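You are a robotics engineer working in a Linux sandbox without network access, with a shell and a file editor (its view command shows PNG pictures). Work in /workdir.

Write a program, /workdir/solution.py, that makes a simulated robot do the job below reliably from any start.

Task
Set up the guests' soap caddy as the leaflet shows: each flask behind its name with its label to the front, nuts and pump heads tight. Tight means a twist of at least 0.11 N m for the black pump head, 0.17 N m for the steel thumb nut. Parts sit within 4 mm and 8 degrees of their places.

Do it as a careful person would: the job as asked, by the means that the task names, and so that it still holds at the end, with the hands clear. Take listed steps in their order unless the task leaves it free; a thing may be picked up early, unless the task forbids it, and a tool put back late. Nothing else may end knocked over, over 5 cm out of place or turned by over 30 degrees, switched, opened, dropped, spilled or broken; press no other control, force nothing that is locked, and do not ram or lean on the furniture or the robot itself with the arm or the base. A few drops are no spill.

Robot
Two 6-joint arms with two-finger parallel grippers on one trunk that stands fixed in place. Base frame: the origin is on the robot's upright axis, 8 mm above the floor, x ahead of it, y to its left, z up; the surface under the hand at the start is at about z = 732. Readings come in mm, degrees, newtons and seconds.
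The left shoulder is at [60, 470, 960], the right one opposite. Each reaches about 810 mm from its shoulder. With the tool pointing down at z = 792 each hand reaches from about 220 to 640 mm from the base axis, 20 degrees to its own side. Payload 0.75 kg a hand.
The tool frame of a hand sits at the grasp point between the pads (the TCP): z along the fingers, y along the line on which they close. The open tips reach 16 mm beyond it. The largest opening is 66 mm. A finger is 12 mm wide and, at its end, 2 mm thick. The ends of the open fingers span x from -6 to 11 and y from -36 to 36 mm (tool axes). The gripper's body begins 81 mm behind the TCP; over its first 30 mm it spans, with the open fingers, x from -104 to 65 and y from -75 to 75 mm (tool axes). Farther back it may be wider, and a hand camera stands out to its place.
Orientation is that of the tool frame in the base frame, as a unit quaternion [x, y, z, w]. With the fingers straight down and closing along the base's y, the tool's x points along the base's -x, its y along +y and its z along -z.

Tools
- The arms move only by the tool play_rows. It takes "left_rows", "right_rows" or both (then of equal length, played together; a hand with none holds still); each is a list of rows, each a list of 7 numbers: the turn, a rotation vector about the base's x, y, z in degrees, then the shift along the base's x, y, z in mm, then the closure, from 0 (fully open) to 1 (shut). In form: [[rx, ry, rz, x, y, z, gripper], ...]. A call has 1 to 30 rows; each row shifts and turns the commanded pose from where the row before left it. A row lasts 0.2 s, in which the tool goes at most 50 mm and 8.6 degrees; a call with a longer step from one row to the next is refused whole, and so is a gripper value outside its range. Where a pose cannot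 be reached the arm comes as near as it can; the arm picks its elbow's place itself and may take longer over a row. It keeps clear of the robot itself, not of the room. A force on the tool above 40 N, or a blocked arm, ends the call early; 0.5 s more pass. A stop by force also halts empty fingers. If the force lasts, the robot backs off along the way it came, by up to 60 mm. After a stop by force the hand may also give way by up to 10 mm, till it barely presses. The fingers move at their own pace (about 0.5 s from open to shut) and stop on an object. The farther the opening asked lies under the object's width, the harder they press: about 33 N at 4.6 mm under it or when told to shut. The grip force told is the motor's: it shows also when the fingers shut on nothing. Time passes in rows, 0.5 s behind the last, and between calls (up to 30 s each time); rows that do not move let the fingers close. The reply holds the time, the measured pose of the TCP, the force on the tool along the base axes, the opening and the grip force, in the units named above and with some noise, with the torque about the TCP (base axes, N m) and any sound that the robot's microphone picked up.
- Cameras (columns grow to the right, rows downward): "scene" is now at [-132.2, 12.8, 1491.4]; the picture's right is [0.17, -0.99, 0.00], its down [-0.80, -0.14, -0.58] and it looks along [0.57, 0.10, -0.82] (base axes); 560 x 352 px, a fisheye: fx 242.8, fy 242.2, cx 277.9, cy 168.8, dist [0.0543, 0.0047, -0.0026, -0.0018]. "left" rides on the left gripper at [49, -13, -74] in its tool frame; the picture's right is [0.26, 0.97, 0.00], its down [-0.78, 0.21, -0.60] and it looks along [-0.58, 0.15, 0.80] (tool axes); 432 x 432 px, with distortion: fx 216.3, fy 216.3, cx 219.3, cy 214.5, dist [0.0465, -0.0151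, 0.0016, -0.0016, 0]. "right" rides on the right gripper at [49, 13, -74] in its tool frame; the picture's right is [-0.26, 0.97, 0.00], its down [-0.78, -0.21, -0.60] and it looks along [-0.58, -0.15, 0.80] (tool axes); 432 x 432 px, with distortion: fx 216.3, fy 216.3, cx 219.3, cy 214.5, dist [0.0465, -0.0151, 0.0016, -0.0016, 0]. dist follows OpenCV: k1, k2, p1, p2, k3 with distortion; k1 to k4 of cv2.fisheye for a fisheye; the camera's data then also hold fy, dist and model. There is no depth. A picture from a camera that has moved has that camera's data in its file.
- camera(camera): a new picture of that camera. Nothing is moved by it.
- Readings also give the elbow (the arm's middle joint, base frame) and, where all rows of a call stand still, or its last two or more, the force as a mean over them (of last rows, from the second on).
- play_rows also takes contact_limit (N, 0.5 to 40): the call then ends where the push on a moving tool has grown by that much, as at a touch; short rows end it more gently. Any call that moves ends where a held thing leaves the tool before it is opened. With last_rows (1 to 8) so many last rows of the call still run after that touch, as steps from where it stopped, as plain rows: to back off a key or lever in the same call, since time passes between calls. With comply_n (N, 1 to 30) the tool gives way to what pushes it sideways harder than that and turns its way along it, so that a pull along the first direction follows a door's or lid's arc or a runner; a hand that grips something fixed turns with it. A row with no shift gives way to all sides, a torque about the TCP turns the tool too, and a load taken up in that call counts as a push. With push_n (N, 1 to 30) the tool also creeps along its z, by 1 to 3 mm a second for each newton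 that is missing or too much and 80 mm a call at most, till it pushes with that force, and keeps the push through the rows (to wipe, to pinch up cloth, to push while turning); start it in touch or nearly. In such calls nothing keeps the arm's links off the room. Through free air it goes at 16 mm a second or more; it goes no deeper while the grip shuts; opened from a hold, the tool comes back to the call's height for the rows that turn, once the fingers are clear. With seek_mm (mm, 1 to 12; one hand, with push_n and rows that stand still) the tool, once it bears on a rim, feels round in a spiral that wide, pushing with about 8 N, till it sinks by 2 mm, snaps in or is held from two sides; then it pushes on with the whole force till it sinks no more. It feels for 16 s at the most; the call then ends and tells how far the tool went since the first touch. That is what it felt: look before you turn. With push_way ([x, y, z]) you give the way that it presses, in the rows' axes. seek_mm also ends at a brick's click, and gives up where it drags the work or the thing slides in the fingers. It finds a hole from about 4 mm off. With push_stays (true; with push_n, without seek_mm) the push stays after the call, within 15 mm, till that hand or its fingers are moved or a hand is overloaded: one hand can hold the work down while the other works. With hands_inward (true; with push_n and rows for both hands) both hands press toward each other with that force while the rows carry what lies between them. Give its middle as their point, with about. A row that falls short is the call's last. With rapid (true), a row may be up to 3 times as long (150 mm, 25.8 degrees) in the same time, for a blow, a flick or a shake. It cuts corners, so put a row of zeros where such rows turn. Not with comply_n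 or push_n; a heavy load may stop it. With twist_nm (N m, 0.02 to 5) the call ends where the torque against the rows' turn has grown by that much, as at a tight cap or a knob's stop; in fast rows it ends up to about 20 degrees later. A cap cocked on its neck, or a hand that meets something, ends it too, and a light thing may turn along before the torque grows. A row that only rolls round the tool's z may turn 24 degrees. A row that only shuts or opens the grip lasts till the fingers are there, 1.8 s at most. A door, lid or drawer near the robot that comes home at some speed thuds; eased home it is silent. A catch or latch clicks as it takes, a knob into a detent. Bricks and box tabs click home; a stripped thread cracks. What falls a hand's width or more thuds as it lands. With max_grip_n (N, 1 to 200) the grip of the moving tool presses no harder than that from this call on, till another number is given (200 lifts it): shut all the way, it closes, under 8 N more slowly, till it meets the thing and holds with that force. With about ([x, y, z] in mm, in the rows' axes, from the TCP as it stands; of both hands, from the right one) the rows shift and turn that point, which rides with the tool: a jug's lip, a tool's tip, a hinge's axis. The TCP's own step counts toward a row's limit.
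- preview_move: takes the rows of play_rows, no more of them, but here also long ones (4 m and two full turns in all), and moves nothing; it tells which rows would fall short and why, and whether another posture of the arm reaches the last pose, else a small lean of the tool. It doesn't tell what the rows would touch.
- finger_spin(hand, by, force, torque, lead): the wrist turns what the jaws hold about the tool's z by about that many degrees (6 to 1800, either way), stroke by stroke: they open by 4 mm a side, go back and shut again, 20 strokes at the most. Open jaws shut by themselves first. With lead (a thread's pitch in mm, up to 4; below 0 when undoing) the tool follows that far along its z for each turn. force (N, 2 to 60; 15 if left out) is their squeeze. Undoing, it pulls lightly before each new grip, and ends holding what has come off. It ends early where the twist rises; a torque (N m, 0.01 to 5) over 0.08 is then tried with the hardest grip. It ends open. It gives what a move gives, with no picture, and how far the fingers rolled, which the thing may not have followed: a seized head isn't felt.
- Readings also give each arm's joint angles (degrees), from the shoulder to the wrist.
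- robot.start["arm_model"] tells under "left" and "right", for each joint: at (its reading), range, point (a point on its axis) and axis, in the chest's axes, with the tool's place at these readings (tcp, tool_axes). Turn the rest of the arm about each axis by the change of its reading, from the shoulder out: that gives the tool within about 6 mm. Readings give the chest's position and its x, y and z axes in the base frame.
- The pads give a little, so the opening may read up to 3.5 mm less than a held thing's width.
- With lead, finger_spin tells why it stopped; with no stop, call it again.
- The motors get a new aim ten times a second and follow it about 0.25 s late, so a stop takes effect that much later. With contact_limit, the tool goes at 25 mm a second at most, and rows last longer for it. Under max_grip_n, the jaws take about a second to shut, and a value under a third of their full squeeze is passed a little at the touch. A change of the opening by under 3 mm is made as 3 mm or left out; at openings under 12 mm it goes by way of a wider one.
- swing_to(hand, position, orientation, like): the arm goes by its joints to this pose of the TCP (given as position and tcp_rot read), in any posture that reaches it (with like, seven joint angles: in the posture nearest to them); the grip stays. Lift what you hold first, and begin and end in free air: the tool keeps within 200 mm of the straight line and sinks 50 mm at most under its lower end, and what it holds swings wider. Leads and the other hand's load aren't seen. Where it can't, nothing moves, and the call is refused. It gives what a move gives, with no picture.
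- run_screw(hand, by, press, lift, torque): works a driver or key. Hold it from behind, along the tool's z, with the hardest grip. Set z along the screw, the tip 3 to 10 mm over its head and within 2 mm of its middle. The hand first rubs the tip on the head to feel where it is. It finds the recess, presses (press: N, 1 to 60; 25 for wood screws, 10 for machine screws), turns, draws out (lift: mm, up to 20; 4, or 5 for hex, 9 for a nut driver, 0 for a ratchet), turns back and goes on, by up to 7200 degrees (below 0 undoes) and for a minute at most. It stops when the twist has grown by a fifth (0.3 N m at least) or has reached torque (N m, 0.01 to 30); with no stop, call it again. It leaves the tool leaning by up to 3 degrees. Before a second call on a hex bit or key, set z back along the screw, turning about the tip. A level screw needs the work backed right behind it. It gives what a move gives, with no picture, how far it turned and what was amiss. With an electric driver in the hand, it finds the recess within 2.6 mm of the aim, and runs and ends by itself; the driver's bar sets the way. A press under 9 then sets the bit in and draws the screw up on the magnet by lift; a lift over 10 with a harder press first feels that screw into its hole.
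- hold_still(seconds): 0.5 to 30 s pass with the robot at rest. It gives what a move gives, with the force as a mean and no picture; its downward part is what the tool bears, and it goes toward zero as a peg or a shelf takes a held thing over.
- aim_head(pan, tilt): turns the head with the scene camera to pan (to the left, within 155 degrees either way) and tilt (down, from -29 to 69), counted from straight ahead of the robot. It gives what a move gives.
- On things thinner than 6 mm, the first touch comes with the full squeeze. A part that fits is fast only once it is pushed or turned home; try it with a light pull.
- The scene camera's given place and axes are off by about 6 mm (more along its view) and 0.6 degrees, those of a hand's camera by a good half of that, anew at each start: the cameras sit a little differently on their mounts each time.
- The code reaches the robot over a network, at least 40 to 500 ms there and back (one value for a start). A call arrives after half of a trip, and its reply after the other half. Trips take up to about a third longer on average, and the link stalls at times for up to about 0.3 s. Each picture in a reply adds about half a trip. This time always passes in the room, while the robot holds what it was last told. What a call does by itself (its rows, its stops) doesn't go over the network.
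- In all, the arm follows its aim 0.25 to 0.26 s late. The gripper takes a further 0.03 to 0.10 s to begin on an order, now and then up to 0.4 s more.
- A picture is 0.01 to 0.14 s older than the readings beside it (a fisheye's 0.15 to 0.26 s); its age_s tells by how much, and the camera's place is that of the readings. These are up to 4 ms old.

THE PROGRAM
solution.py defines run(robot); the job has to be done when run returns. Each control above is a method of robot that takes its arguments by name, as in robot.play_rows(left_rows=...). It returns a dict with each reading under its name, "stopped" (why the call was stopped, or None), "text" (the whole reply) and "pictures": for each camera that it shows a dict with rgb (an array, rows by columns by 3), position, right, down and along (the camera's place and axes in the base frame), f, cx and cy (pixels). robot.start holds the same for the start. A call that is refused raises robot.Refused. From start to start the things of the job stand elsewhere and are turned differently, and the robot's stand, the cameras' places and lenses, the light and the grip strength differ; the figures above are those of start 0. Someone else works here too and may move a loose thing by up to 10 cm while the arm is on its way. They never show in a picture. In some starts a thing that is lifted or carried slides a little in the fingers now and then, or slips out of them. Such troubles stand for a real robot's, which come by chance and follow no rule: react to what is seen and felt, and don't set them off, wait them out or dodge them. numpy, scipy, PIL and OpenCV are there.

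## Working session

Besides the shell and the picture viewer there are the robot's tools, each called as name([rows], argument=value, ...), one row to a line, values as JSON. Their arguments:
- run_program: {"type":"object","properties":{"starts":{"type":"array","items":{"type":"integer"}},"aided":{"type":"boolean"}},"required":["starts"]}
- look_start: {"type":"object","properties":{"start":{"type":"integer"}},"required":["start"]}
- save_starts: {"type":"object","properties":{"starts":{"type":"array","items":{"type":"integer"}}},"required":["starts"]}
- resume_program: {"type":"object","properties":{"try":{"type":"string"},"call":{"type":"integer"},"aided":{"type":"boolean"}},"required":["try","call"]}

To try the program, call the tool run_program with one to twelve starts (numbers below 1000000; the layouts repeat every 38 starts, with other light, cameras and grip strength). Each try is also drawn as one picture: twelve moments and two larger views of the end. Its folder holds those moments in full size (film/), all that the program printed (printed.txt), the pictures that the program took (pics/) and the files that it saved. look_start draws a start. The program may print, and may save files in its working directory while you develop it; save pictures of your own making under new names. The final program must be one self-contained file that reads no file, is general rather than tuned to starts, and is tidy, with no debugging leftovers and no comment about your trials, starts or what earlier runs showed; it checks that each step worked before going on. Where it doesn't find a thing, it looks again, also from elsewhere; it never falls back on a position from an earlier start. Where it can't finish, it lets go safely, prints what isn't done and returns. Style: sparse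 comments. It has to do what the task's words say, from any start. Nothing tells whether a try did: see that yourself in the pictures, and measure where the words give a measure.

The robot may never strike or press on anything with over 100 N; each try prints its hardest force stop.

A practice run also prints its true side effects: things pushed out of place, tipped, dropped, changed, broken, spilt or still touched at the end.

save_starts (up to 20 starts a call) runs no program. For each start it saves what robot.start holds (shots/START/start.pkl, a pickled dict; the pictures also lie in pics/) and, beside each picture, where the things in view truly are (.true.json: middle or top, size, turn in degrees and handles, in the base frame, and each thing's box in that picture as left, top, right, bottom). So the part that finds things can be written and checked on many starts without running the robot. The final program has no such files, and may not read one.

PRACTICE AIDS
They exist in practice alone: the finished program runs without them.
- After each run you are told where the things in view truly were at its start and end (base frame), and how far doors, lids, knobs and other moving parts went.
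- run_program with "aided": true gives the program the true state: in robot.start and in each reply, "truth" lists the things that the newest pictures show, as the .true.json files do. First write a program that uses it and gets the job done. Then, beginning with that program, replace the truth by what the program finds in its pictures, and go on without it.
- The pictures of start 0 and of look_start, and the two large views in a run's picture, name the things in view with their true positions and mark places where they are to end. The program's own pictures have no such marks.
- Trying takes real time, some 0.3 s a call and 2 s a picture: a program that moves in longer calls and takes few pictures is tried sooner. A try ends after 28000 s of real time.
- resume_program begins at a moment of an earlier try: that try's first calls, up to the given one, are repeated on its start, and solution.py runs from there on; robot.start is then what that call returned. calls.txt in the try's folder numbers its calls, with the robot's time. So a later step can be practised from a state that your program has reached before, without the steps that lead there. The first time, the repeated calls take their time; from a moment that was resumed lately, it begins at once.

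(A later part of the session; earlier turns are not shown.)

```bash
cd /workdir; wc -l src/*.py; ls dev; cat src/10_geometry.py src/20_solids.py src/25_parts.py
```

```text
   141 src/10_geometry.py
    98 src/20_solids.py
    99 src/25_parts.py
   189 src/30_pictures.py
   137 src/40_world.py
   118 src/45_room.py
   212 src/47_plans.py
   113 src/48_search.py
   297 src/50_arms.py
   149 src/60_finder.py
   246 src/70_skills.py
   181 src/80_job.py
  1980 total
__pycache__
ba0.py
build.py
calls.py
core.py
core_old.py
ed.py
fr.py
g_all.py
g_caddy.py
g_caddy2.py
g_finger.py
g_lines.py
g_mount.py
g_nut.py
g_parts.py
harness.py
lay.py
lib0.py
mkdev.sh
mont.py
o.txt
o1.txt
o2.txt
p.sh
par.sh
poses.pkl
shapes.py
show.py
sv.py
sv2.py
t1.py
t2.py
t3.py
t4.py
t5.py
t6.py
t7.py
t8.py
t9.py
t_det.py
t_dish.py
t_find.py
t_inn.py
t_lab.py
t_ly.py
t_p.py
t_plan.py
t_pp.py
t_pp2.py
t_pv.py
t_pv2.py
t_rng.py
t_tau.py
t_tone.py
tab.py
variants.py
x_nut.py
x_tight.py
x_tight2.py
x_tight3.py
zoom.py
"""Sets up the soap caddy: drip dish, flasks, lock plate, thumb nuts, pump heads.

Solid models of the parts are fitted to the edges in the pictures. One Kalman filter holds the
places of the parts and the errors of arms and cameras, and the hands are steered by it.
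Lengths are in mm, angles in degrees, poses are 4 x 4 matrices.
"""
import copy
import functools
import itertools
from collections import Counter, namedtuple

import cv2
import numpy as np
from scipy.sparse.csgraph import dijkstra
from scipy.spatial import ConvexHull, cKDTree
from scipy.spatial.transform import Rotation

HANDS = ("left", "right")
RAD = np.pi / 180
BLOCKED = 1e3
norm = np.linalg.norm


# ---------------------------------------------------------------- poses and kinematics

def vec(*numbers):
    return np.array(numbers, float)


UP = vec(0, 0, 1)
DOWNWARD = np.diag([-1.0, 1.0, -1.0, 1.0])


def unit(v):
    return v / (norm(v, axis=-1, keepdims=True) + 1e-12)


def wrap(angle, period=360):
    return (angle + period / 2) % period - period / 2


def shift(*xyz):
    pose = np.eye(4)
    pose[:3, 3] = np.ravel(xyz)
    return pose


def turn(*rotvec):
    pose = np.eye(4)
    pose[:3, :3] = cv2.Rodrigues(np.ravel(rotvec) * RAD)[0]
    return pose


def spin(angle):
    return turn(0, 0, angle)


def inverse(pose):
    result = np.eye(4)
    result[:3, :3] = pose[:3, :3].T
    result[:3, 3] = -pose[:3, 3] @ pose[:3, :3]
    return result


def apply(pose, points):
    return np.asarray(points) @ pose[:3, :3].T + pose[:3, 3]


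def rotvec_of(pose):
    return Rotation.from_matrix(pose[:3, :3]).as_rotvec(degrees=True)


def heading(v):
    return np.arctan2(v[1], v[0]) / RAD


def yaw_of(pose):
    return heading(pose[:3, 0])


def tilt_of(pose):
    return np.arccos(np.clip(pose[2, 2], -1, 1)) / RAD


def nudged(pose, step):
    """The pose turned about its own origin by step[:3] and shifted by step[3:], in outer axes."""
    result = turn(step[:3]) @ pose
    result[:3, 3] = pose[:3, 3] + step[3:]
    return result


def step_between(start, end):
    return np.r_[rotvec_of(end[:3, :3] @ start[:3, :3].T), end[:3, 3] - start[:3, 3]]


def raised(pose, height):
    return shift(0, 0, height) @ pose


def twists(origin, axes=np.eye(3)):
    """Base-frame twists of turns about the axes through the origin and of shifts along them."""
    result = np.zeros((6, 6))
    result[:3, :3] = axes * RAD
    result[3:, :3] = np.cross(origin, axes.T).T * RAD
    result[3:, 3:] = axes
    return result


SHOULDER = {"left": vec(60, 470, 960), "right": vec(60, -470, 960)}
SIDE = {"left": 1, "right": -1}
UPPER_ARM, FOREARM, HAND_LENGTH, ELBOW_BEND = 305.9, 300.0, 199.7, 11.3
JOINT_LOW, JOINT_HIGH = vec(-150, -95, 32, -165, 15, -167), vec(150, 67, 165, 165, 121, 167)


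def joints_for(hand, pose):
    """The six joint angles (signs as on the right arm) for a tool pose, or the nearest to it."""
    wrist = pose[:3, 3] - pose[:3, 2] * HAND_LENGTH - SHOULDER[hand]
    span = min(max(norm(wrist), 60), UPPER_ARM + FOREARM - 0.1)
    slope = np.arctan2(norm(wrist[:2]), wrist[2]) / RAD
    upper = slope - np.arccos((UPPER_ARM ** 2 + span ** 2 - FOREARM ** 2) / (2 * UPPER_ARM * span)) / RAD
    fore = slope + np.arccos((FOREARM ** 2 + span ** 2 - UPPER_ARM ** 2) / (2 * FOREARM * span)) / RAD
    m = (spin(heading(wrist)) @ turn(0, fore, 0))[:3, :3].T @ pose[:3, :3]
    return vec(heading(wrist), upper - ELBOW_BEND, fore - upper + ELBOW_BEND,
               heading(m[:, 2]), tilt_of(m), heading((-m[2, 0], m[2, 1])))


def arm_frames(hand, q):
    """Frames of the six joints, then the tool's."""
    waist = shift(SHOULDER[hand]) @ spin(q[0])
    upper = waist @ turn(0, q[1] + ELBOW_BEND, 0)
    elbow = upper @ shift(0, 0, UPPER_ARM) @ turn(0, q[2] - ELBOW_BEND, 0)
    fore = elbow @ shift(0, 0, FOREARM) @ spin(q[3])
    wrist = fore @ turn(0, q[4], 0)
    roll = wrist @ spin(q[5])
    return waist, upper, elbow, fore, wrist, roll, roll @ shift(0, 0, HAND_LENGTH)


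def joint_twists(frames):
    axes = np.array([frame[:3, k] for frame, k in zip(frames, (2, 1, 1, 2, 1, 2))])
    points = np.array([frame[:3, 3] for frame in frames[:6]])
    return np.hstack([axes, np.cross(points, axes)]).T * RAD
# ---------------------------------------------------------------- solid models

# Brightness range against the table's, then blueness and greenness.
FINISH = {
    "table": (0.6, 1.1, 0, 0),
    "black": (0.0, 0.15, 0, 0),
    "black top": (0.16, 0.5, 0, 0),
    "steel": (0.3, 2.0, -0.2, 0),
    "silver": (0.3, 2.0, -0.2, 0),
    "knurl": (0.2, 0.59, -0.1, 0),
    "post": (0.2, 0.59, 0, 0),
    "grey": (0.55, 1.6, -0.2, 0),
    "label": (0.7, 1.6, -0.3, 0),
    "paper": (1.11, 2.0, -0.2, 0),
    "teal": (0.1, 0.58, 0.5, 0.35),
    "pink": (0.3, 1.0, -0.5, -0.25),
    "orange": (0.3, 1.0, -1.0, 0),
}
FINISHES = list(FINISH)
TONES = np.array(list(FINISH.values()))
# Weights of brightness, blueness and greenness, and a bias.
TINTS = {"black": (-4, 0, 0, 2.2), "bare": (1.5, 15, 0, 0.1),
         "teal": (0, 0, 12.5, -0.75), "pink": (0, 6, -25, -0.25), "orange": (0, -5, 7.5, -1.6)}


class Solid:
    """A convex body, less some convex holes that open to its outside."""

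    def __init__(self, points, finish="black", holes=(), drawn=True, top=None):
        self.points, self.holes, self.drawn = np.asarray(points, float), holes, drawn
        self.finish, self.top = FINISHES.index(finish), FINISHES.index(top or finish)
        hull = ConvexHull(self.points)
        self.planes = np.unique(hull.equations.round(5), axis=0)
        self.middle = (self.points.min(0) + self.points.max(0)) / 2
        self.radius = norm(self.points - self.middle, axis=1).max()
        face, corner = np.nonzero(hull.neighbors > np.arange(len(hull.neighbors))[:, None])
        sides = hull.equations[np.c_[face, hull.neighbors[face, corner]]]
        ends = np.c_[hull.simplices[face, (corner + 1) % 3], hull.simplices[face, (corner + 2) % 3]]
        bend = np.sum(sides[:, 0, :3] * sides[:, 1, :3], axis=1)
        real = bend < 0.9999
        self.sides, self.ends, self.sharp = sides[real], self.points[ends[real]], bend[real] < 0.6

    def edges(self, eye):
        facing = self.sides[..., :3] @ eye + self.sides[..., 3] > 0
        seen = (facing[:, 0] != facing[:, 1]) | (self.sharp & facing[:, 0])
        return np.concatenate([self.ends[seen]] + [hole.ends[hole.sharp] for hole in self.holes])

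    def passage(self, eye, rays):
        """Where rays enter and leave, and through which faces."""
        slope = rays @ self.planes[:, :3].T
        reach = -(self.planes[:, :3] @ eye + self.planes[:, 3]) / (slope + 1e-12)
        entries, exits = np.where(slope < 0, reach, 0), np.where(slope >= 0, reach, np.inf)
        return entries.max(1), exits.min(1), entries.argmax(1), exits.argmin(1)

    def hit(self, eye, rays):
        """Distance along each ray, and the surface's normal there."""
        near, far, face, _ = self.passage(eye, rays)
        normal = self.planes[face, :3]
        for hole in self.holes:
            start, end, _, wall = hole.passage(eye, rays)
            through = (start < near + 0.02) & (end > near)
            near[through], normal[through] = end[through], -hole.planes[wall[through], :3]
        return np.where(near < far - 0.02, near, np.inf), normal


def box(x, y, z):
    """Corner points; x and y are ranges or half widths."""
    return np.array(list(itertools.product(*[(-k, k) if np.isscalar(k) else k for k in (x, y, z)])), float)


def lathe(profile, x=0.0, y=0.0, sides=20):
    """Points of a body of revolution from (radius, height) pairs."""
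    angles = np.arange(sides) * 2 * np.pi / sides
    grow = 2 / (1 + np.cos(np.pi / sides))
    return np.array([(x + grow * r * np.cos(a), y + grow * r * np.sin(a), z) for r, z in profile for a in angles])


def rounded(half_x, half_y, profile):
    """Points of a rectangle that is widened by (radius, height) pairs."""
    return np.array([(sx * (half_x + r * np.cos(a)), sy * (half_y + r * np.sin(a)), z)
                     for r, z in profile for a in np.linspace(0, np.pi / 2, 4) for sx in (-1, 1) for sy in (-1, 1)])


def cast(bodies, eye, rays):
    """For rays from the eye into (solids, pose) bodies: distance, finish and number of the body hit."""
    depth, finish, owner = np.full(len(rays), np.inf), np.zeros(len(rays), int), np.full(len(rays), -1)
    for number, (solids, pose) in enumerate(bodies):
        local_eye, local_rays = apply(inverse(pose), eye), rays @ pose[:3, :3]
        for solid in solids:
            offset = solid.middle - local_eye
            close = np.nonzero((local_rays @ offset) ** 2 > offset @ offset - solid.radius ** 2)[0]
            if len(close):
                reach, normal = solid.hit(local_eye, local_rays[close])
                nearer = reach < depth[close]
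                close = close[nearer]
                depth[close], owner[close] = reach[nearer], number
                finish[close] = np.where(normal[nearer] @ pose[2, :3] > 0.8, solid.top, solid.finish)
    return depth, finish, owner
# ---------------------------------------------------------------- the parts
# In each part's own frame x runs along its length, -y is its front and z is up.

COLOURS = ("teal", "pink", "orange")
FLASKS = tuple(colour + " flask" for colour in COLOURS)
NUTS = ("first nut", "second nut")
PUMPS = ("first pump", "second pump", "third pump")
SLOTS, POSTS, ROW = (-62, 0, 62), (-112, 112), 25.25
BASE, FLOOR, RIM_TOP, POCKET_TOP, POST_TOP, STUD_TOP = 8, 10, 15.5, 44.3, 131, 146
FLASK_TOP, PLATE_TOP, NUT_TOP, REST_TOP, STAND_TOP = 142, 6, 16, 14, 114

# start: height at which it takes; angle: from there until it is snug; snug, firm: twists in N m that end a stroke.
Thread = namedtuple("Thread", "start pitch angle snug firm")
THREADS = {"nut": Thread(143, 1, 2180, 0.1, 0.25), "pump": Thread(134, 3, 720, 0.12, 0.2)}

# The leaflet's steps; within a step the order is free. yaws: the ways in which a part may face.
Task = namedtuple("Task", "title parts holder local yaws")
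STEPS = [[Task("drip dish", ["dish"], "caddy", shift(0, -31.1, FLOOR), (0, 180))],
         [Task(flask, [flask], "caddy", shift(x, ROW, FLOOR), (0,)) for flask, x in zip(FLASKS, SLOTS)],
         [Task("lock plate", ["plate"], "caddy", shift(0, ROW, POST_TOP), (0, 180))],
         [Task(side + " thumb nut", NUTS, "caddy", shift(x, ROW, THREADS["nut"].start), range(0, 360, 30))
          for side, x in zip(HANDS, POSTS)],
         [Task("pump head on the " + flask, PUMPS, flask, shift(0, 0, THREADS["pump"].start), (2,)) for flask in FLASKS]]


def caddy_solids():
    def walls(outer, inner, height):
        return Solid(box(*outer, (1, height)), holes=[Solid(box(*inner, (1, height)))], top="black top")

    solids = [Solid(box(126, 55, (0, BASE))), walls((89.5, (-54, -8)), (86.5, (-51, -11.3)), RIM_TOP)]
    for x, colour in zip(SLOTS, COLOURS):
        solids.append(walls(*[((x - k, x + k), (ROW - k, ROW + k)) for k in (26.6, 24.6)], POCKET_TOP))
        solids.append(Solid(box((x - 23.5, x + 23.5), (ROW - 26.8, ROW - 26.6), (36, 43.3)), colour, drawn=False))
    for x in POSTS:
        solids.append(Solid(lathe([(6.1, 1), (6.1, POST_TOP - 0.7)], x, ROW), "post", top="silver"))
        solids.append(Solid(lathe([(2.6, POST_TOP - 3), (2.6, STUD_TOP)], x, ROW, 12), "post", top="silver"))
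    return solids


def flask_solids(colour):
    body = np.r_[rounded(16, 16, [(4.5, 0), (6.5, 3), (6.5, 111), (5.2, 115)]), rounded(8, 8, [(5, 121.5)])]
    return [Solid(body, colour),
            Solid(lathe([(11.9, 119), (11.9, FLASK_TOP - 0.3)]), colour),
            Solid(lathe([(9, FLASK_TOP - 3), (9, FLASK_TOP - 0.1)])),
            Solid(box(17.6, (-22.7, -20), (44, 100)), "label")]


def pump_solids():
    ring = lathe([(2.8, 0)], sides=8)[:, [0, 2, 1]]
    knee = ring + [0, -23.3, 42.3]
    return [Solid(lathe([(15.9, 0), (15.9, 14.2), (5, 24)])),
            Solid(lathe([(3.6, 22), (3.6, 39)], sides=10)),
            Solid(lathe([(10.4, 37.3), (10.4, 46.2), (8.9, 47.7)])),
            Solid(np.r_[ring + [0, -5, 42.8], knee]),
            Solid(np.r_[knee, apply(turn(45, 0, 0), 0.85 * ring) + [0, -28.2, 38.6]]),
            Solid(lathe([(2.1, -98), (2.1, 0)], sides=8), "grey")]


def finger_solids():
    """The finger on the tool's +y side when the jaws are shut."""
    knuckle = box((-22.2, 20.3), (6, 24.8), (-39.8,))
    bulge = [(16.8 + 10.3 * np.cos(a), y, -49 + 10.3 * np.sin(a))
             for a in np.linspace(-np.pi / 2, np.pi / 4, 6) for y in (7.8, 26.2)]
    return [Solid(np.r_[box((-1, 8.6), (0.4, 0.6), (16.3,)), knuckle]),
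            Solid(np.r_[knuckle, box((-27.8,), (7.8, 26.3), (-56.6,)), bulge], drawn=False),
            Solid(box((-17.9, 18.8), (7.8, 26.3), (-71.7, -56.6)), drawn=False)]


SHAPES = {
    "caddy": caddy_solids(),
    "dish": [Solid(rounded(80, 13, [(5, 0), (5, 13.5)]), "table", top="steel")],
    "plate": [Solid(box(124, 21.1, (0, PLATE_TOP)), "table", top="silver", holes=[
        Solid(lathe([(r, 0), (r, PLATE_TOP)], x)) for r, places in ((13.5, SLOTS), (3.7, POSTS)) for x in places])],
    "rest": [Solid(box((x - 5, x + 5), 26, (0, REST_TOP - 0.5)), "table") for x in (-90, 90)]
    + [Solid(box(86, 6, (0, 4)), "table")],
    "stand": [Solid(box(95, 40, (0, 5)), "grey"), Solid(box(89, 15.3, (106, STAND_TOP)), "grey"),
              Solid(box((-89, -84), 15, (1, 108)), "grey"), Solid(box((84, 89), 15, (1, 108)), "grey")],
    "leaflet": [Solid(np.r_[box(210, (-96.5, -93), (3,)), box(210, (57, 60), (265,))], "paper"),
                Solid(np.r_[box(200, (-90, 96.5), (0,)), box(200, (55,), (250,))], "grey", drawn=False)],
    **{flask: flask_solids(colour) for flask, colour in zip(FLASKS, COLOURS)},
    **dict.fromkeys(NUTS, [Solid(lathe([(11.5, 6), (11.5, NUT_TOP - 1), (10.85, NUT_TOP)]), "knurl", top="silver"),
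                           Solid(lathe([(7.3, 0), (7.3, 6.5)]), "knurl")]),
    **dict.fromkeys(PUMPS, pump_solids()),
}
LYING = {"pump": [shift(0, 0, 18) @ turn(0, 99, 0) @ spin(roll) for roll in (20, 160)],
         "flask": [shift(0, 0, 22.5) @ turn(0, 90, 0) @ spin(roll) for roll in range(0, 360, 90)]}
FINGERS = {side: [Solid(s.points * [1, side, 1], drawn=s.drawn) for s in finger_solids()] for side in (-1, 1)}
HAND = [Solid(box(22, 75, (-108, -79))), Solid(box((-38, 24), 27, (-230, -81))), Solid(box((-106, -35), 23, (-135, -100))),
        Solid(np.r_[box((20, 65), 28, (-111, -81)), box((42, 56), 22, (-72,))])]
LINK = [Solid(box(35, 35, (-30, 330)))]
PLATFORM = [Solid(box((-200, 175), 610, (770, 834)))]
CAMERA_MOUNT = {"left": shift(48.3, -12.55, -74.45) @ turn(-31.2, -23.98, 72.4),
                "right": shift(49.5, 13.3, -73.35) @ turn(-25.72, -33.3, 100.8)}
FULL_OPENING = 66
PAD = vec(3.5, 0, 8)


def finger_bodies(tool, opening):
    return [(solids, tool @ shift(0, side * opening / 2, 0)) for side, solids in FINGERS.items()]
```

```bash
cd /workdir; cat src/30_pictures.py src/40_world.py
```

```text
# ---------------------------------------------------------------- pictures and their edges

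def sample(image, pixels):
    flat = np.asarray(pixels, np.float32).reshape(-1, 2)
    padded = np.resize(flat, (len(flat) // 1024 + 1, 1024, 2))
    values = cv2.remap(image, padded, None, cv2.INTER_LINEAR, borderMode=cv2.BORDER_CONSTANT)
    return values.reshape((-1,) + image.shape[2:])[:len(flat)].reshape(np.shape(pixels)[:-1] + image.shape[2:])


class Picture:
    def __init__(self, camera, data, readings):
        self.camera, self.readings, self.rgb = camera, readings, np.asarray(data["rgb"])[..., :3].astype(np.float32)
        self.given_pose = shift(data["position"])
        axes = np.array([data["right"], data["down"], data["along"]]).T
        self.given_pose[:3, :3] = Rotation.from_matrix(axes).as_matrix()
        self.pose = self.given_pose
        self.focal, self.centre = vec(data["f"], data.get("fy", data["f"])), vec(data["cx"], data["cy"])
        self.fisheye, self.lens = data.get("model") == "fisheye", np.array(data.get("dist", np.zeros(5)), float)
        red, green, blue = np.moveaxis(self.rgb / self.table_colour().astype(np.float32), 2, 0)
        light = (red + green + blue) / 3
        hues = cv2.GaussianBlur(np.dstack([blue - red, green - (red + blue) / 2, light + 0.3]), (0, 0), 0.9)
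        self.tone = np.dstack([cv2.GaussianBlur(light, (0, 0), 0.6), hues[..., :2] / hues[..., 2:]])
        self.slopes = [cv2.Scharr(self.tone, cv2.CV_32F, *order) / 32 for order in ((1, 0), (0, 1))]
        self.grain = 0.004 + 2 * float(np.median(np.abs(self.slopes[0][..., 0])))
        self.free = np.zeros(self.rgb.shape[:2], np.float32)
        self.free[3:-3, 3:-3] = 1

    def table_colour(self):
        """The table is the bluest of the large, light and even areas."""
        small = cv2.resize(self.rgb, None, fx=0.25, fy=0.25, interpolation=cv2.INTER_AREA)
        light = small.mean(2)
        even = cv2.morphologyEx(light, cv2.MORPH_GRADIENT, np.ones((3, 3))) < 0.15 * light
        colours = small[even & (light > 45) & (small[..., 0] > 0.5 * small[..., 1]) & (small.max(2) < 252)]
        if len(colours) < 20:
            return vec(130, 145, 155)
        blueness = colours[:, 2] / colours[:, 0]
        return np.median(colours[blueness >= 0.92 * np.percentile(blueness, 95)], axis=0)

    def to_pixels(self, local):
        if self.fisheye:
            off = norm(local[..., :2], axis=-1) + 1e-9
            angle = np.arctan2(off, local[..., 2])
            bent = local[..., :2] * (angle * np.polyval(np.r_[self.lens[::-1], 1], angle ** 2) / off)[..., None]
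        else:
            flat = np.clip(local[..., :2] / np.maximum(local[..., 2:], 1.0), -1.35, 1.35)
            x, y = flat[..., 0], flat[..., 1]
            k1, k2, p1, p2, k3 = self.lens
            r2 = x * x + y * y
            gain = 1 + r2 * (k1 + r2 * (k2 + r2 * k3)) + 2 * (p1 * y + p2 * x)
            bent = np.stack([x * gain + p2 * r2, y * gain + p1 * r2], axis=-1)
        return bent * self.focal + self.centre

    def project(self, points):
        return self.to_pixels(apply(inverse(self.pose), points))

    def rays(self, pixels):
        flat = ((np.asarray(pixels, float) - self.centre) / self.focal).reshape(-1, 1, 2)
        undo = cv2.fisheye.undistortPoints if self.fisheye else cv2.undistortPoints
        flat = undo(flat, np.eye(3), self.lens).reshape(-1, 2)
        return unit(np.c_[flat, np.ones(len(flat))]) @ self.pose[:3, :3].T

    def shows(self, points):
        ahead = unit(points - self.pose[:3, 3]) @ self.pose[:3, 2] > 0.4
        return ahead & (sample(self.free, self.project(points)) > 0.99)

    def tint(self, finish):
        """From 0 to 1, how much each pixel looks like a finish."""
        return np.clip(self.tone @ np.float32(TINTS[finish][:3]) + TINTS[finish][3], 0, 1)

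    def cover(self, bodies, rim):
        hidden = np.zeros(self.free.shape, np.uint8)
        for solids, pose in bodies:
            for solid in solids:
                local = apply(inverse(self.pose) @ pose, solid.points)
                pixels = local[:, :2] / np.maximum(local[:, 2:], 1) * self.focal * 1.015 + self.centre
                cv2.fillConvexPoly(hidden, cv2.convexHull(pixels.round().astype(np.int32)), 1)
        self.free *= 1 - cv2.dilate(hidden, np.ones((2 * rim + 1,) * 2))


class Outline:
    """Points on the edges that the first of the bodies should show in a picture."""

    def __init__(self, picture, bodies, count=1):
        eye, pixel = picture.pose[:3, 3], 1 / picture.focal[0]
        ends = np.concatenate([apply(pose, solid.edges(apply(inverse(pose), eye)))
                               for solids, pose in bodies[:count] for solid in solids if solid.drawn])
        lengths = norm(unit(ends[:, 0] - eye) - unit(ends[:, 1] - eye), axis=1) / pixel
        self.spacing = np.clip(lengths.sum() / 700, 1.5, 5)
        marks = np.arange(self.spacing / 2, lengths.sum() - 1e-6, self.spacing)
        edge = np.searchsorted(np.cumsum(lengths), marks)
        ways = ends[edge, 0] - ends[edge, 1]
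        points = ends[edge, 1] + ways * ((np.cumsum(lengths)[edge] - marks) / lengths[edge])[:, None]
        keep = picture.shows(points)
        points, ways = points[keep], ways[keep]
        rays = unit(points - eye)
        across = unit(np.cross(rays, ways))
        probes = np.concatenate([unit(rays + k * pixel * across) for k in (0, -1, 1)])
        depth, finish, _ = (k.reshape(3, -1) for k in cast(bodies, eye, probes))
        keep = (depth[0] > norm(points - eye, axis=1) - 1.5) & (finish[1] != finish[2])
        before, after = TONES[finish[1, keep]], TONES[finish[2, keep]]
        brighter = (after[:, 0] > before[:, 1]) * 1.0 - (before[:, 0] > after[:, 1])
        self.contrast = np.c_[brighter, 1.5 * unit(after[:, 2:] - before[:, 2:])].astype(np.float32)
        self.shiny = np.isin(finish[1:, keep], [FINISHES.index("silver"), FINISHES.index("post")]).any(0)
        self.picture, self.points = picture, points[keep]
        self.pixels = picture.project(self.points)
        self.motion = np.stack([picture.project(self.points + 0.01 * k) - self.pixels for k in np.eye(3)], axis=2) * 100
        along = unit(np.einsum("nij,nj->ni", self.motion, ways[keep]))
        self.normals = np.c_[-along[:, 1], along[:, 0]].astype(np.float32)
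        pull = np.einsum("ni,nij->nj", self.normals, self.motion)
        self.by_twist = np.c_[np.cross(self.points, pull), pull]

    def response(self, offsets, chosen=slice(None)):
        """How well the picture shows each point's edge at its pixel + offsets[..., point, :]."""
        dx, dy = (sample(slope, self.pixels[chosen] + offsets) for slope in self.picture.slopes)
        nx, ny, contrast = self.normals[chosen, :1], self.normals[chosen, 1:], self.contrast[chosen]
        across, along = dx * nx + dy * ny, dy * nx - dx * ny
        strength, askew = (np.einsum("...nc,nc->...n", k, contrast) for k in (across, along))
        strength = np.maximum(strength, 0)
        either_way = np.clip(np.abs(across[..., 0]) - np.abs(along[..., 0]), 0, 1.5 * strength + self.shiny[chosen])
        return strength + either_way * (contrast[:, 0] == 0), np.abs(askew)

    def candidates(self, reach):
        """Offsets along the normals of up to four edges near each point, and their credibility."""
        steps = np.arange(-reach - 0.5, reach + 0.6, 0.5)
        strength, askew = (k.T for k in self.response(steps[:, None, None] * self.normals))
        left, middle, right = strength[:, :-2], strength[:, 1:-1], strength[:, 2:]
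        clear = np.maximum(middle - askew[:, 1:-1] - self.picture.grain, 0) * ((middle >= left) & (middle > right))
        offsets = steps[1:-1] + np.clip(0.25 * (right - left) / np.maximum(2 * middle - left - right, 1e-9), -0.3, 0.3)
        credit = clear / (clear + self.picture.grain + 0.15 * clear.max(1, keepdims=True))
        best = np.argsort(-credit, axis=1)[:, :4]
        return np.take_along_axis(offsets, best, 1), np.take_along_axis(credit, best, 1)

    def search(self, spread):
        """The best match among the twists spread @ z, where z is standard normal."""
        chosen, rng = slice(None, None, len(self.points) // 130 + 1), np.random.default_rng(0)
        levers = np.cross(np.eye(3), self.points[chosen, None]).transpose(0, 2, 1)
        moves = np.concatenate([self.motion[chosen] @ levers, self.motion[chosen]], axis=2) @ spread
        _, sizes, ways = np.linalg.svd(moves.reshape(-1, 6) / np.sqrt(len(moves)), full_matrices=False)
        if sizes[0] < 1.3:
            return np.zeros(6)
        ways, sizes = ways[sizes > 0.6], sizes[sizes > 0.6]
        cell = 1.5 if sizes[0] > 8 else 1.0
        half = int(min(3 * sizes[0] + 3, 60) / cell)
        grid = np.stack(np.mgrid[-half:half + 1, -half:half + 1], axis=-1) * cell
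        strength, askew = self.response(grid[:, :, None], chosen)
        clear = np.maximum(strength - 1.5 * askew - self.picture.grain, 0)
        table = (clear / (clear + 0.03)).astype(np.float32)
        moves = (moves @ ways.T / cell).astype(np.float32)
        tries = np.r_[np.zeros((1, len(sizes))), rng.normal(size=(int(min(60 * sizes[0] ** 2, 6000)), len(sizes))) * 1.2]
        for slack, kept in ((3, 60), (1, 30), (0, 15), (0, 1)):
            slack = min(slack, int(sizes[0] / 3))
            loose = cv2.dilate(table, np.ones((2 * slack + 1,) * 2)).reshape(table.shape)
            i, j = (np.clip(np.rint(tries @ moves[:, k].T).astype(int) + half, 0, 2 * half) for k in (0, 1))
            score = loose[i, j, np.arange(len(moves))].mean(1) - 0.004 * np.sum(tries ** 2, axis=1)
            best = tries[np.argsort(-score)[:kept]]
            jitter = np.minimum((slack + 0.7) * cell / sizes, 1) / np.sqrt(len(sizes)) * 1.3
            tries = np.r_[best, np.repeat(best, 30, axis=0) + rng.normal(size=(30 * len(best), len(sizes))) * jitter]
        return best[0] @ ways


class Match:
    """Fits the first bodies to a picture's edges by a move of the frame, whose covariance is doubt."""

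    def __init__(self, picture, bodies, frame, doubt, count=1):
        self.score, self.length, self.pose, self.surprise = 0.0, 0.0, frame, 0.0
        root, axes = np.linalg.cholesky(doubt + 1e-6 * np.eye(6)), twists(frame[:3, 3], frame[:3, :3])
        outline = Outline(picture, bodies, count)
        if len(outline.points) < 8:
            return
        z = outline.search(axes @ root)
        for reach, widths in ((4, (1.8, 1.5, 1.2, 1.0)), (2, (0.9, 0.8, 0.7, 0.7))):
            moved = frame @ nudged(np.eye(4), root @ z) @ inverse(frame)
            outline = Outline(picture, [(s, moved @ pose) for s, pose in bodies[:count]] + bodies[count:], count)
            if len(outline.points) < 8:
                return
            offsets, credit = outline.candidates(reach)
            slopes = outline.by_twist @ twists((moved @ frame)[:3, 3], frame[:3, :3])
            offsets = offsets + (slopes @ root @ z)[:, None]
            for width in widths:
                shares = credit * np.exp(-0.5 * ((offsets - (slopes @ root @ z)[:, None]) / width) ** 2)
                total = shares.sum(1)
                self.agreement = total / (total + 0.15)
                # Neighbouring points err alike, so a whole outline counts as a few dozen measurements.
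                weights = self.agreement / (0.6 * width) ** 2 * min(outline.spacing / 8, 30 / len(total))
                self.information = slopes.T @ (slopes * weights[:, None])
                self.evidence = slopes.T @ (weights * (shares * offsets).sum(1) / (total + 1e-9))
                z = np.linalg.solve(np.eye(6) + root.T @ self.information @ root, root.T @ self.evidence)
        self.outline, self.pose, self.surprise = outline, frame @ nudged(np.eye(4), root @ z), norm(z)
        self.score, self.length = self.agreement.mean(), len(outline.points) * outline.spacing
# ---------------------------------------------------------------- where everything is

FREE = 1e3
ARM_DOUBT = vec(1, 0.8, 0.8, 3, 1.3, 1.5, 0.5, 0.5, 0.5, 4, 4, 4)
HAND_DOUBT = vec(0.25, 0.25, 0.2, 0.8, 0.8, 0.8)


class World:
    """A Kalman filter over a tree of frames. Each frame has six errors: turns and shifts in its own axes."""

    def __init__(self):
        names = ["table", "scene camera", *SHAPES]
        names += [hand + piece for hand in HANDS for piece in (" joints", " shoulder", "", " camera")]
        self.slot = {name: slice(6 * k, 6 * k + 6) for k, name in enumerate(names)}
        self.covariance = np.zeros((6 * len(names),) * 2)
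        self.local, self.parent = {}, {}
        self.offsets = {hand: np.zeros(6) for hand in HANDS}
        self.reading, self.bent, self.labels, self.table_edge = {}, {}, {}, None
        self.place("table", shift(0, 0, 735), (0.03, 0.03, 0.01, 0.01, 0.01, 12))
        for hand in HANDS:
            self.place(hand + " shoulder", shift(SHOULDER[hand]), ARM_DOUBT[6:])
            self.place(hand + " joints", np.eye(4), ARM_DOUBT[:6], hand + " shoulder")
            self.place(hand, np.eye(4), HAND_DOUBT, hand + " joints")
            self.place(hand + " camera", CAMERA_MOUNT[hand], (0.4, 0.4, 0.4, 2.5, 2.5, 4.5), hand)

    def place(self, name, local, doubt, parent=None):
        slot = self.slot[name]
        self.local[name], self.parent[name] = local, parent
        self.covariance[slot], self.covariance[:, slot] = 0, 0
        self.covariance[slot, slot] = np.diag(np.square(doubt))

    def forget(self, name):
        for child in self.children(name):
            self.forget(child)
        for record in (self.local, self.parent, self.labels):
            record.pop(name, None)

    def state(self):
        return copy.deepcopy(vars(self))

    def restore(self, state):
        vars(self).update(copy.deepcopy(state))

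    def things(self):
        return [name for name in SHAPES if name in self.local]

    def children(self, name):
        return [thing for thing in self.things() if self.parent[thing] == name]

    def pose(self, name, seen_from=None):
        pose = self.pose(self.parent[name]) @ self.local[name] if name else np.eye(4)
        return inverse(self.pose(seen_from)) @ pose if seen_from else pose

    def gain(self, name):
        """The frame's twist for each error."""
        if name is None:
            return np.zeros((6, len(self.covariance)))
        gain, pose = self.gain(self.parent[name]), self.pose(name)
        gain[:, self.slot[name]] = self.bent[name] if name in self.bent else twists(pose[:3, 3], pose[:3, :3])
        return gain

    def relative_gain(self, name, other, frame):
        return np.linalg.solve(twists(frame[:3, 3], frame[:3, :3]), self.gain(name) - self.gain(other))

    def doubt(self, name, other, frame):
        gain = self.relative_gain(name, other, frame)
        return gain @ self.covariance @ gain.T

    def attach(self, name, parent):
        change = np.eye(len(self.covariance))
        change[self.slot[name]] = self.relative_gain(name, parent, self.pose(name))
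        self.covariance = change @ self.covariance @ change.T
        self.local[name], self.parent[name] = self.pose(name, parent), parent

    def note_label(self, flask, signs):
        """Adds up the signs of a label on a flask's four faces, and makes the likeliest face its front."""
        signs = self.labels.get(flask, vec(0.01, 0, 0, 0)) + signs
        face, change, slot = signs.argmax(), np.eye(len(self.covariance)), self.slot[flask]
        change[slot, slot] = np.kron(np.eye(2), spin(-90 * face)[:3, :3])
        self.covariance = change @ self.covariance @ change.T
        self.local[flask], self.labels[flask] = self.local[flask] @ spin(90 * face), np.roll(signs, -face)

    def loosen(self, name, doubt):
        """Allows for an unseen move of a thing: about the pads in the tool's axes if it is held, else in the base's."""
        own, parent = self.pose(name), self.parent[name]
        frame = self.pose(parent) @ shift(PAD) if parent in HANDS else shift(own[:3, 3])
        spread = np.linalg.solve(twists(own[:3, 3], own[:3, :3]), twists(frame[:3, 3], frame[:3, :3])) * doubt
        self.covariance[self.slot[name], self.slot[name]] += spread @ spread.T

    def correct(self, gain, information, evidence):
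        """Takes in a measurement of gain @ errors, in information form."""
        cross = self.covariance @ gain.T
        weight = cross @ np.linalg.inv(np.eye(len(gain)) + information @ gain @ cross)
        self.covariance -= weight @ information @ cross.T
        self.covariance = (self.covariance + self.covariance.T) / 2
        errors = weight @ evidence
        for name in self.local:
            step = errors[self.slot[name]]
            self.local[name] = self.local[name] @ shift(step[3:]) @ turn(step[:3])
        for hand in HANDS:
            self.offsets[hand] += errors[self.slot[hand + " joints"]]
            self.read(hand, self.reading[hand])

    def pin(self, name, other, local, doubt):
        """Takes in that the thing has this pose in the other's frame, with these doubts along the pose's axes."""
        step = step_between(inverse(local) @ self.pose(name, other), np.eye(4))
        frame = self.pose(other) @ local @ shift(-step[3:])
        information = np.diag(1 / np.square(doubt))
        self.correct(self.relative_gain(name, other, frame), information, information @ step)

    def read(self, hand, reading):
        """Takes in a new reading; the part of the hand's error that no offset explains changes with the way gone."""
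        way = step_between(self.reading.get(hand, reading), reading)
        kept, slot = np.exp(-norm(way[:3]) / 90 - norm(way[3:]) / 300), self.slot[hand]
        self.covariance[slot] *= kept
        self.covariance[:, slot] *= kept
        self.covariance[slot, slot] += np.diag(HAND_DOUBT ** 2) * (1 - kept ** 2)
        self.local[hand] = nudged(np.eye(4), kept * step_between(np.eye(4), self.local[hand]))
        joints = joints_for(hand, reading)
        frames = arm_frames(hand, joints + self.offsets[hand])
        self.local[hand + " joints"] = shift(-SHOULDER[hand]) @ frames[-1] @ inverse(arm_frames(hand, joints)[-1]) @ reading
        self.reading[hand], self.bent[hand + " joints"] = reading, joint_twists(frames)

    def joints_at(self, hand, tool):
        """What the joints read when the tool truly has this pose."""
        plain = shift(SHOULDER[hand]) @ inverse(self.local[hand + " shoulder"]) @ tool @ inverse(self.local[hand])
        return joints_for(hand, plain) - self.offsets[hand]

    def tool_at(self, hand, joints):
        plain = arm_frames(hand, joints + self.offsets[hand])[-1]
        return self.local[hand + " shoulder"] @ shift(-SHOULDER[hand]) @ plain @ self.local[hand]

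    def strain(self, hand, tool):
        """A cost that grows near the joints' limits."""
        joints = self.joints_at(hand, tool)
        margin = np.minimum(joints - JOINT_LOW, JOINT_HIGH - joints)
        return BLOCKED if margin.min() < 0 else np.sum(np.maximum(1 - margin / vec(5, 6, 16, 10, 10, 6), 0) ** 2)
```

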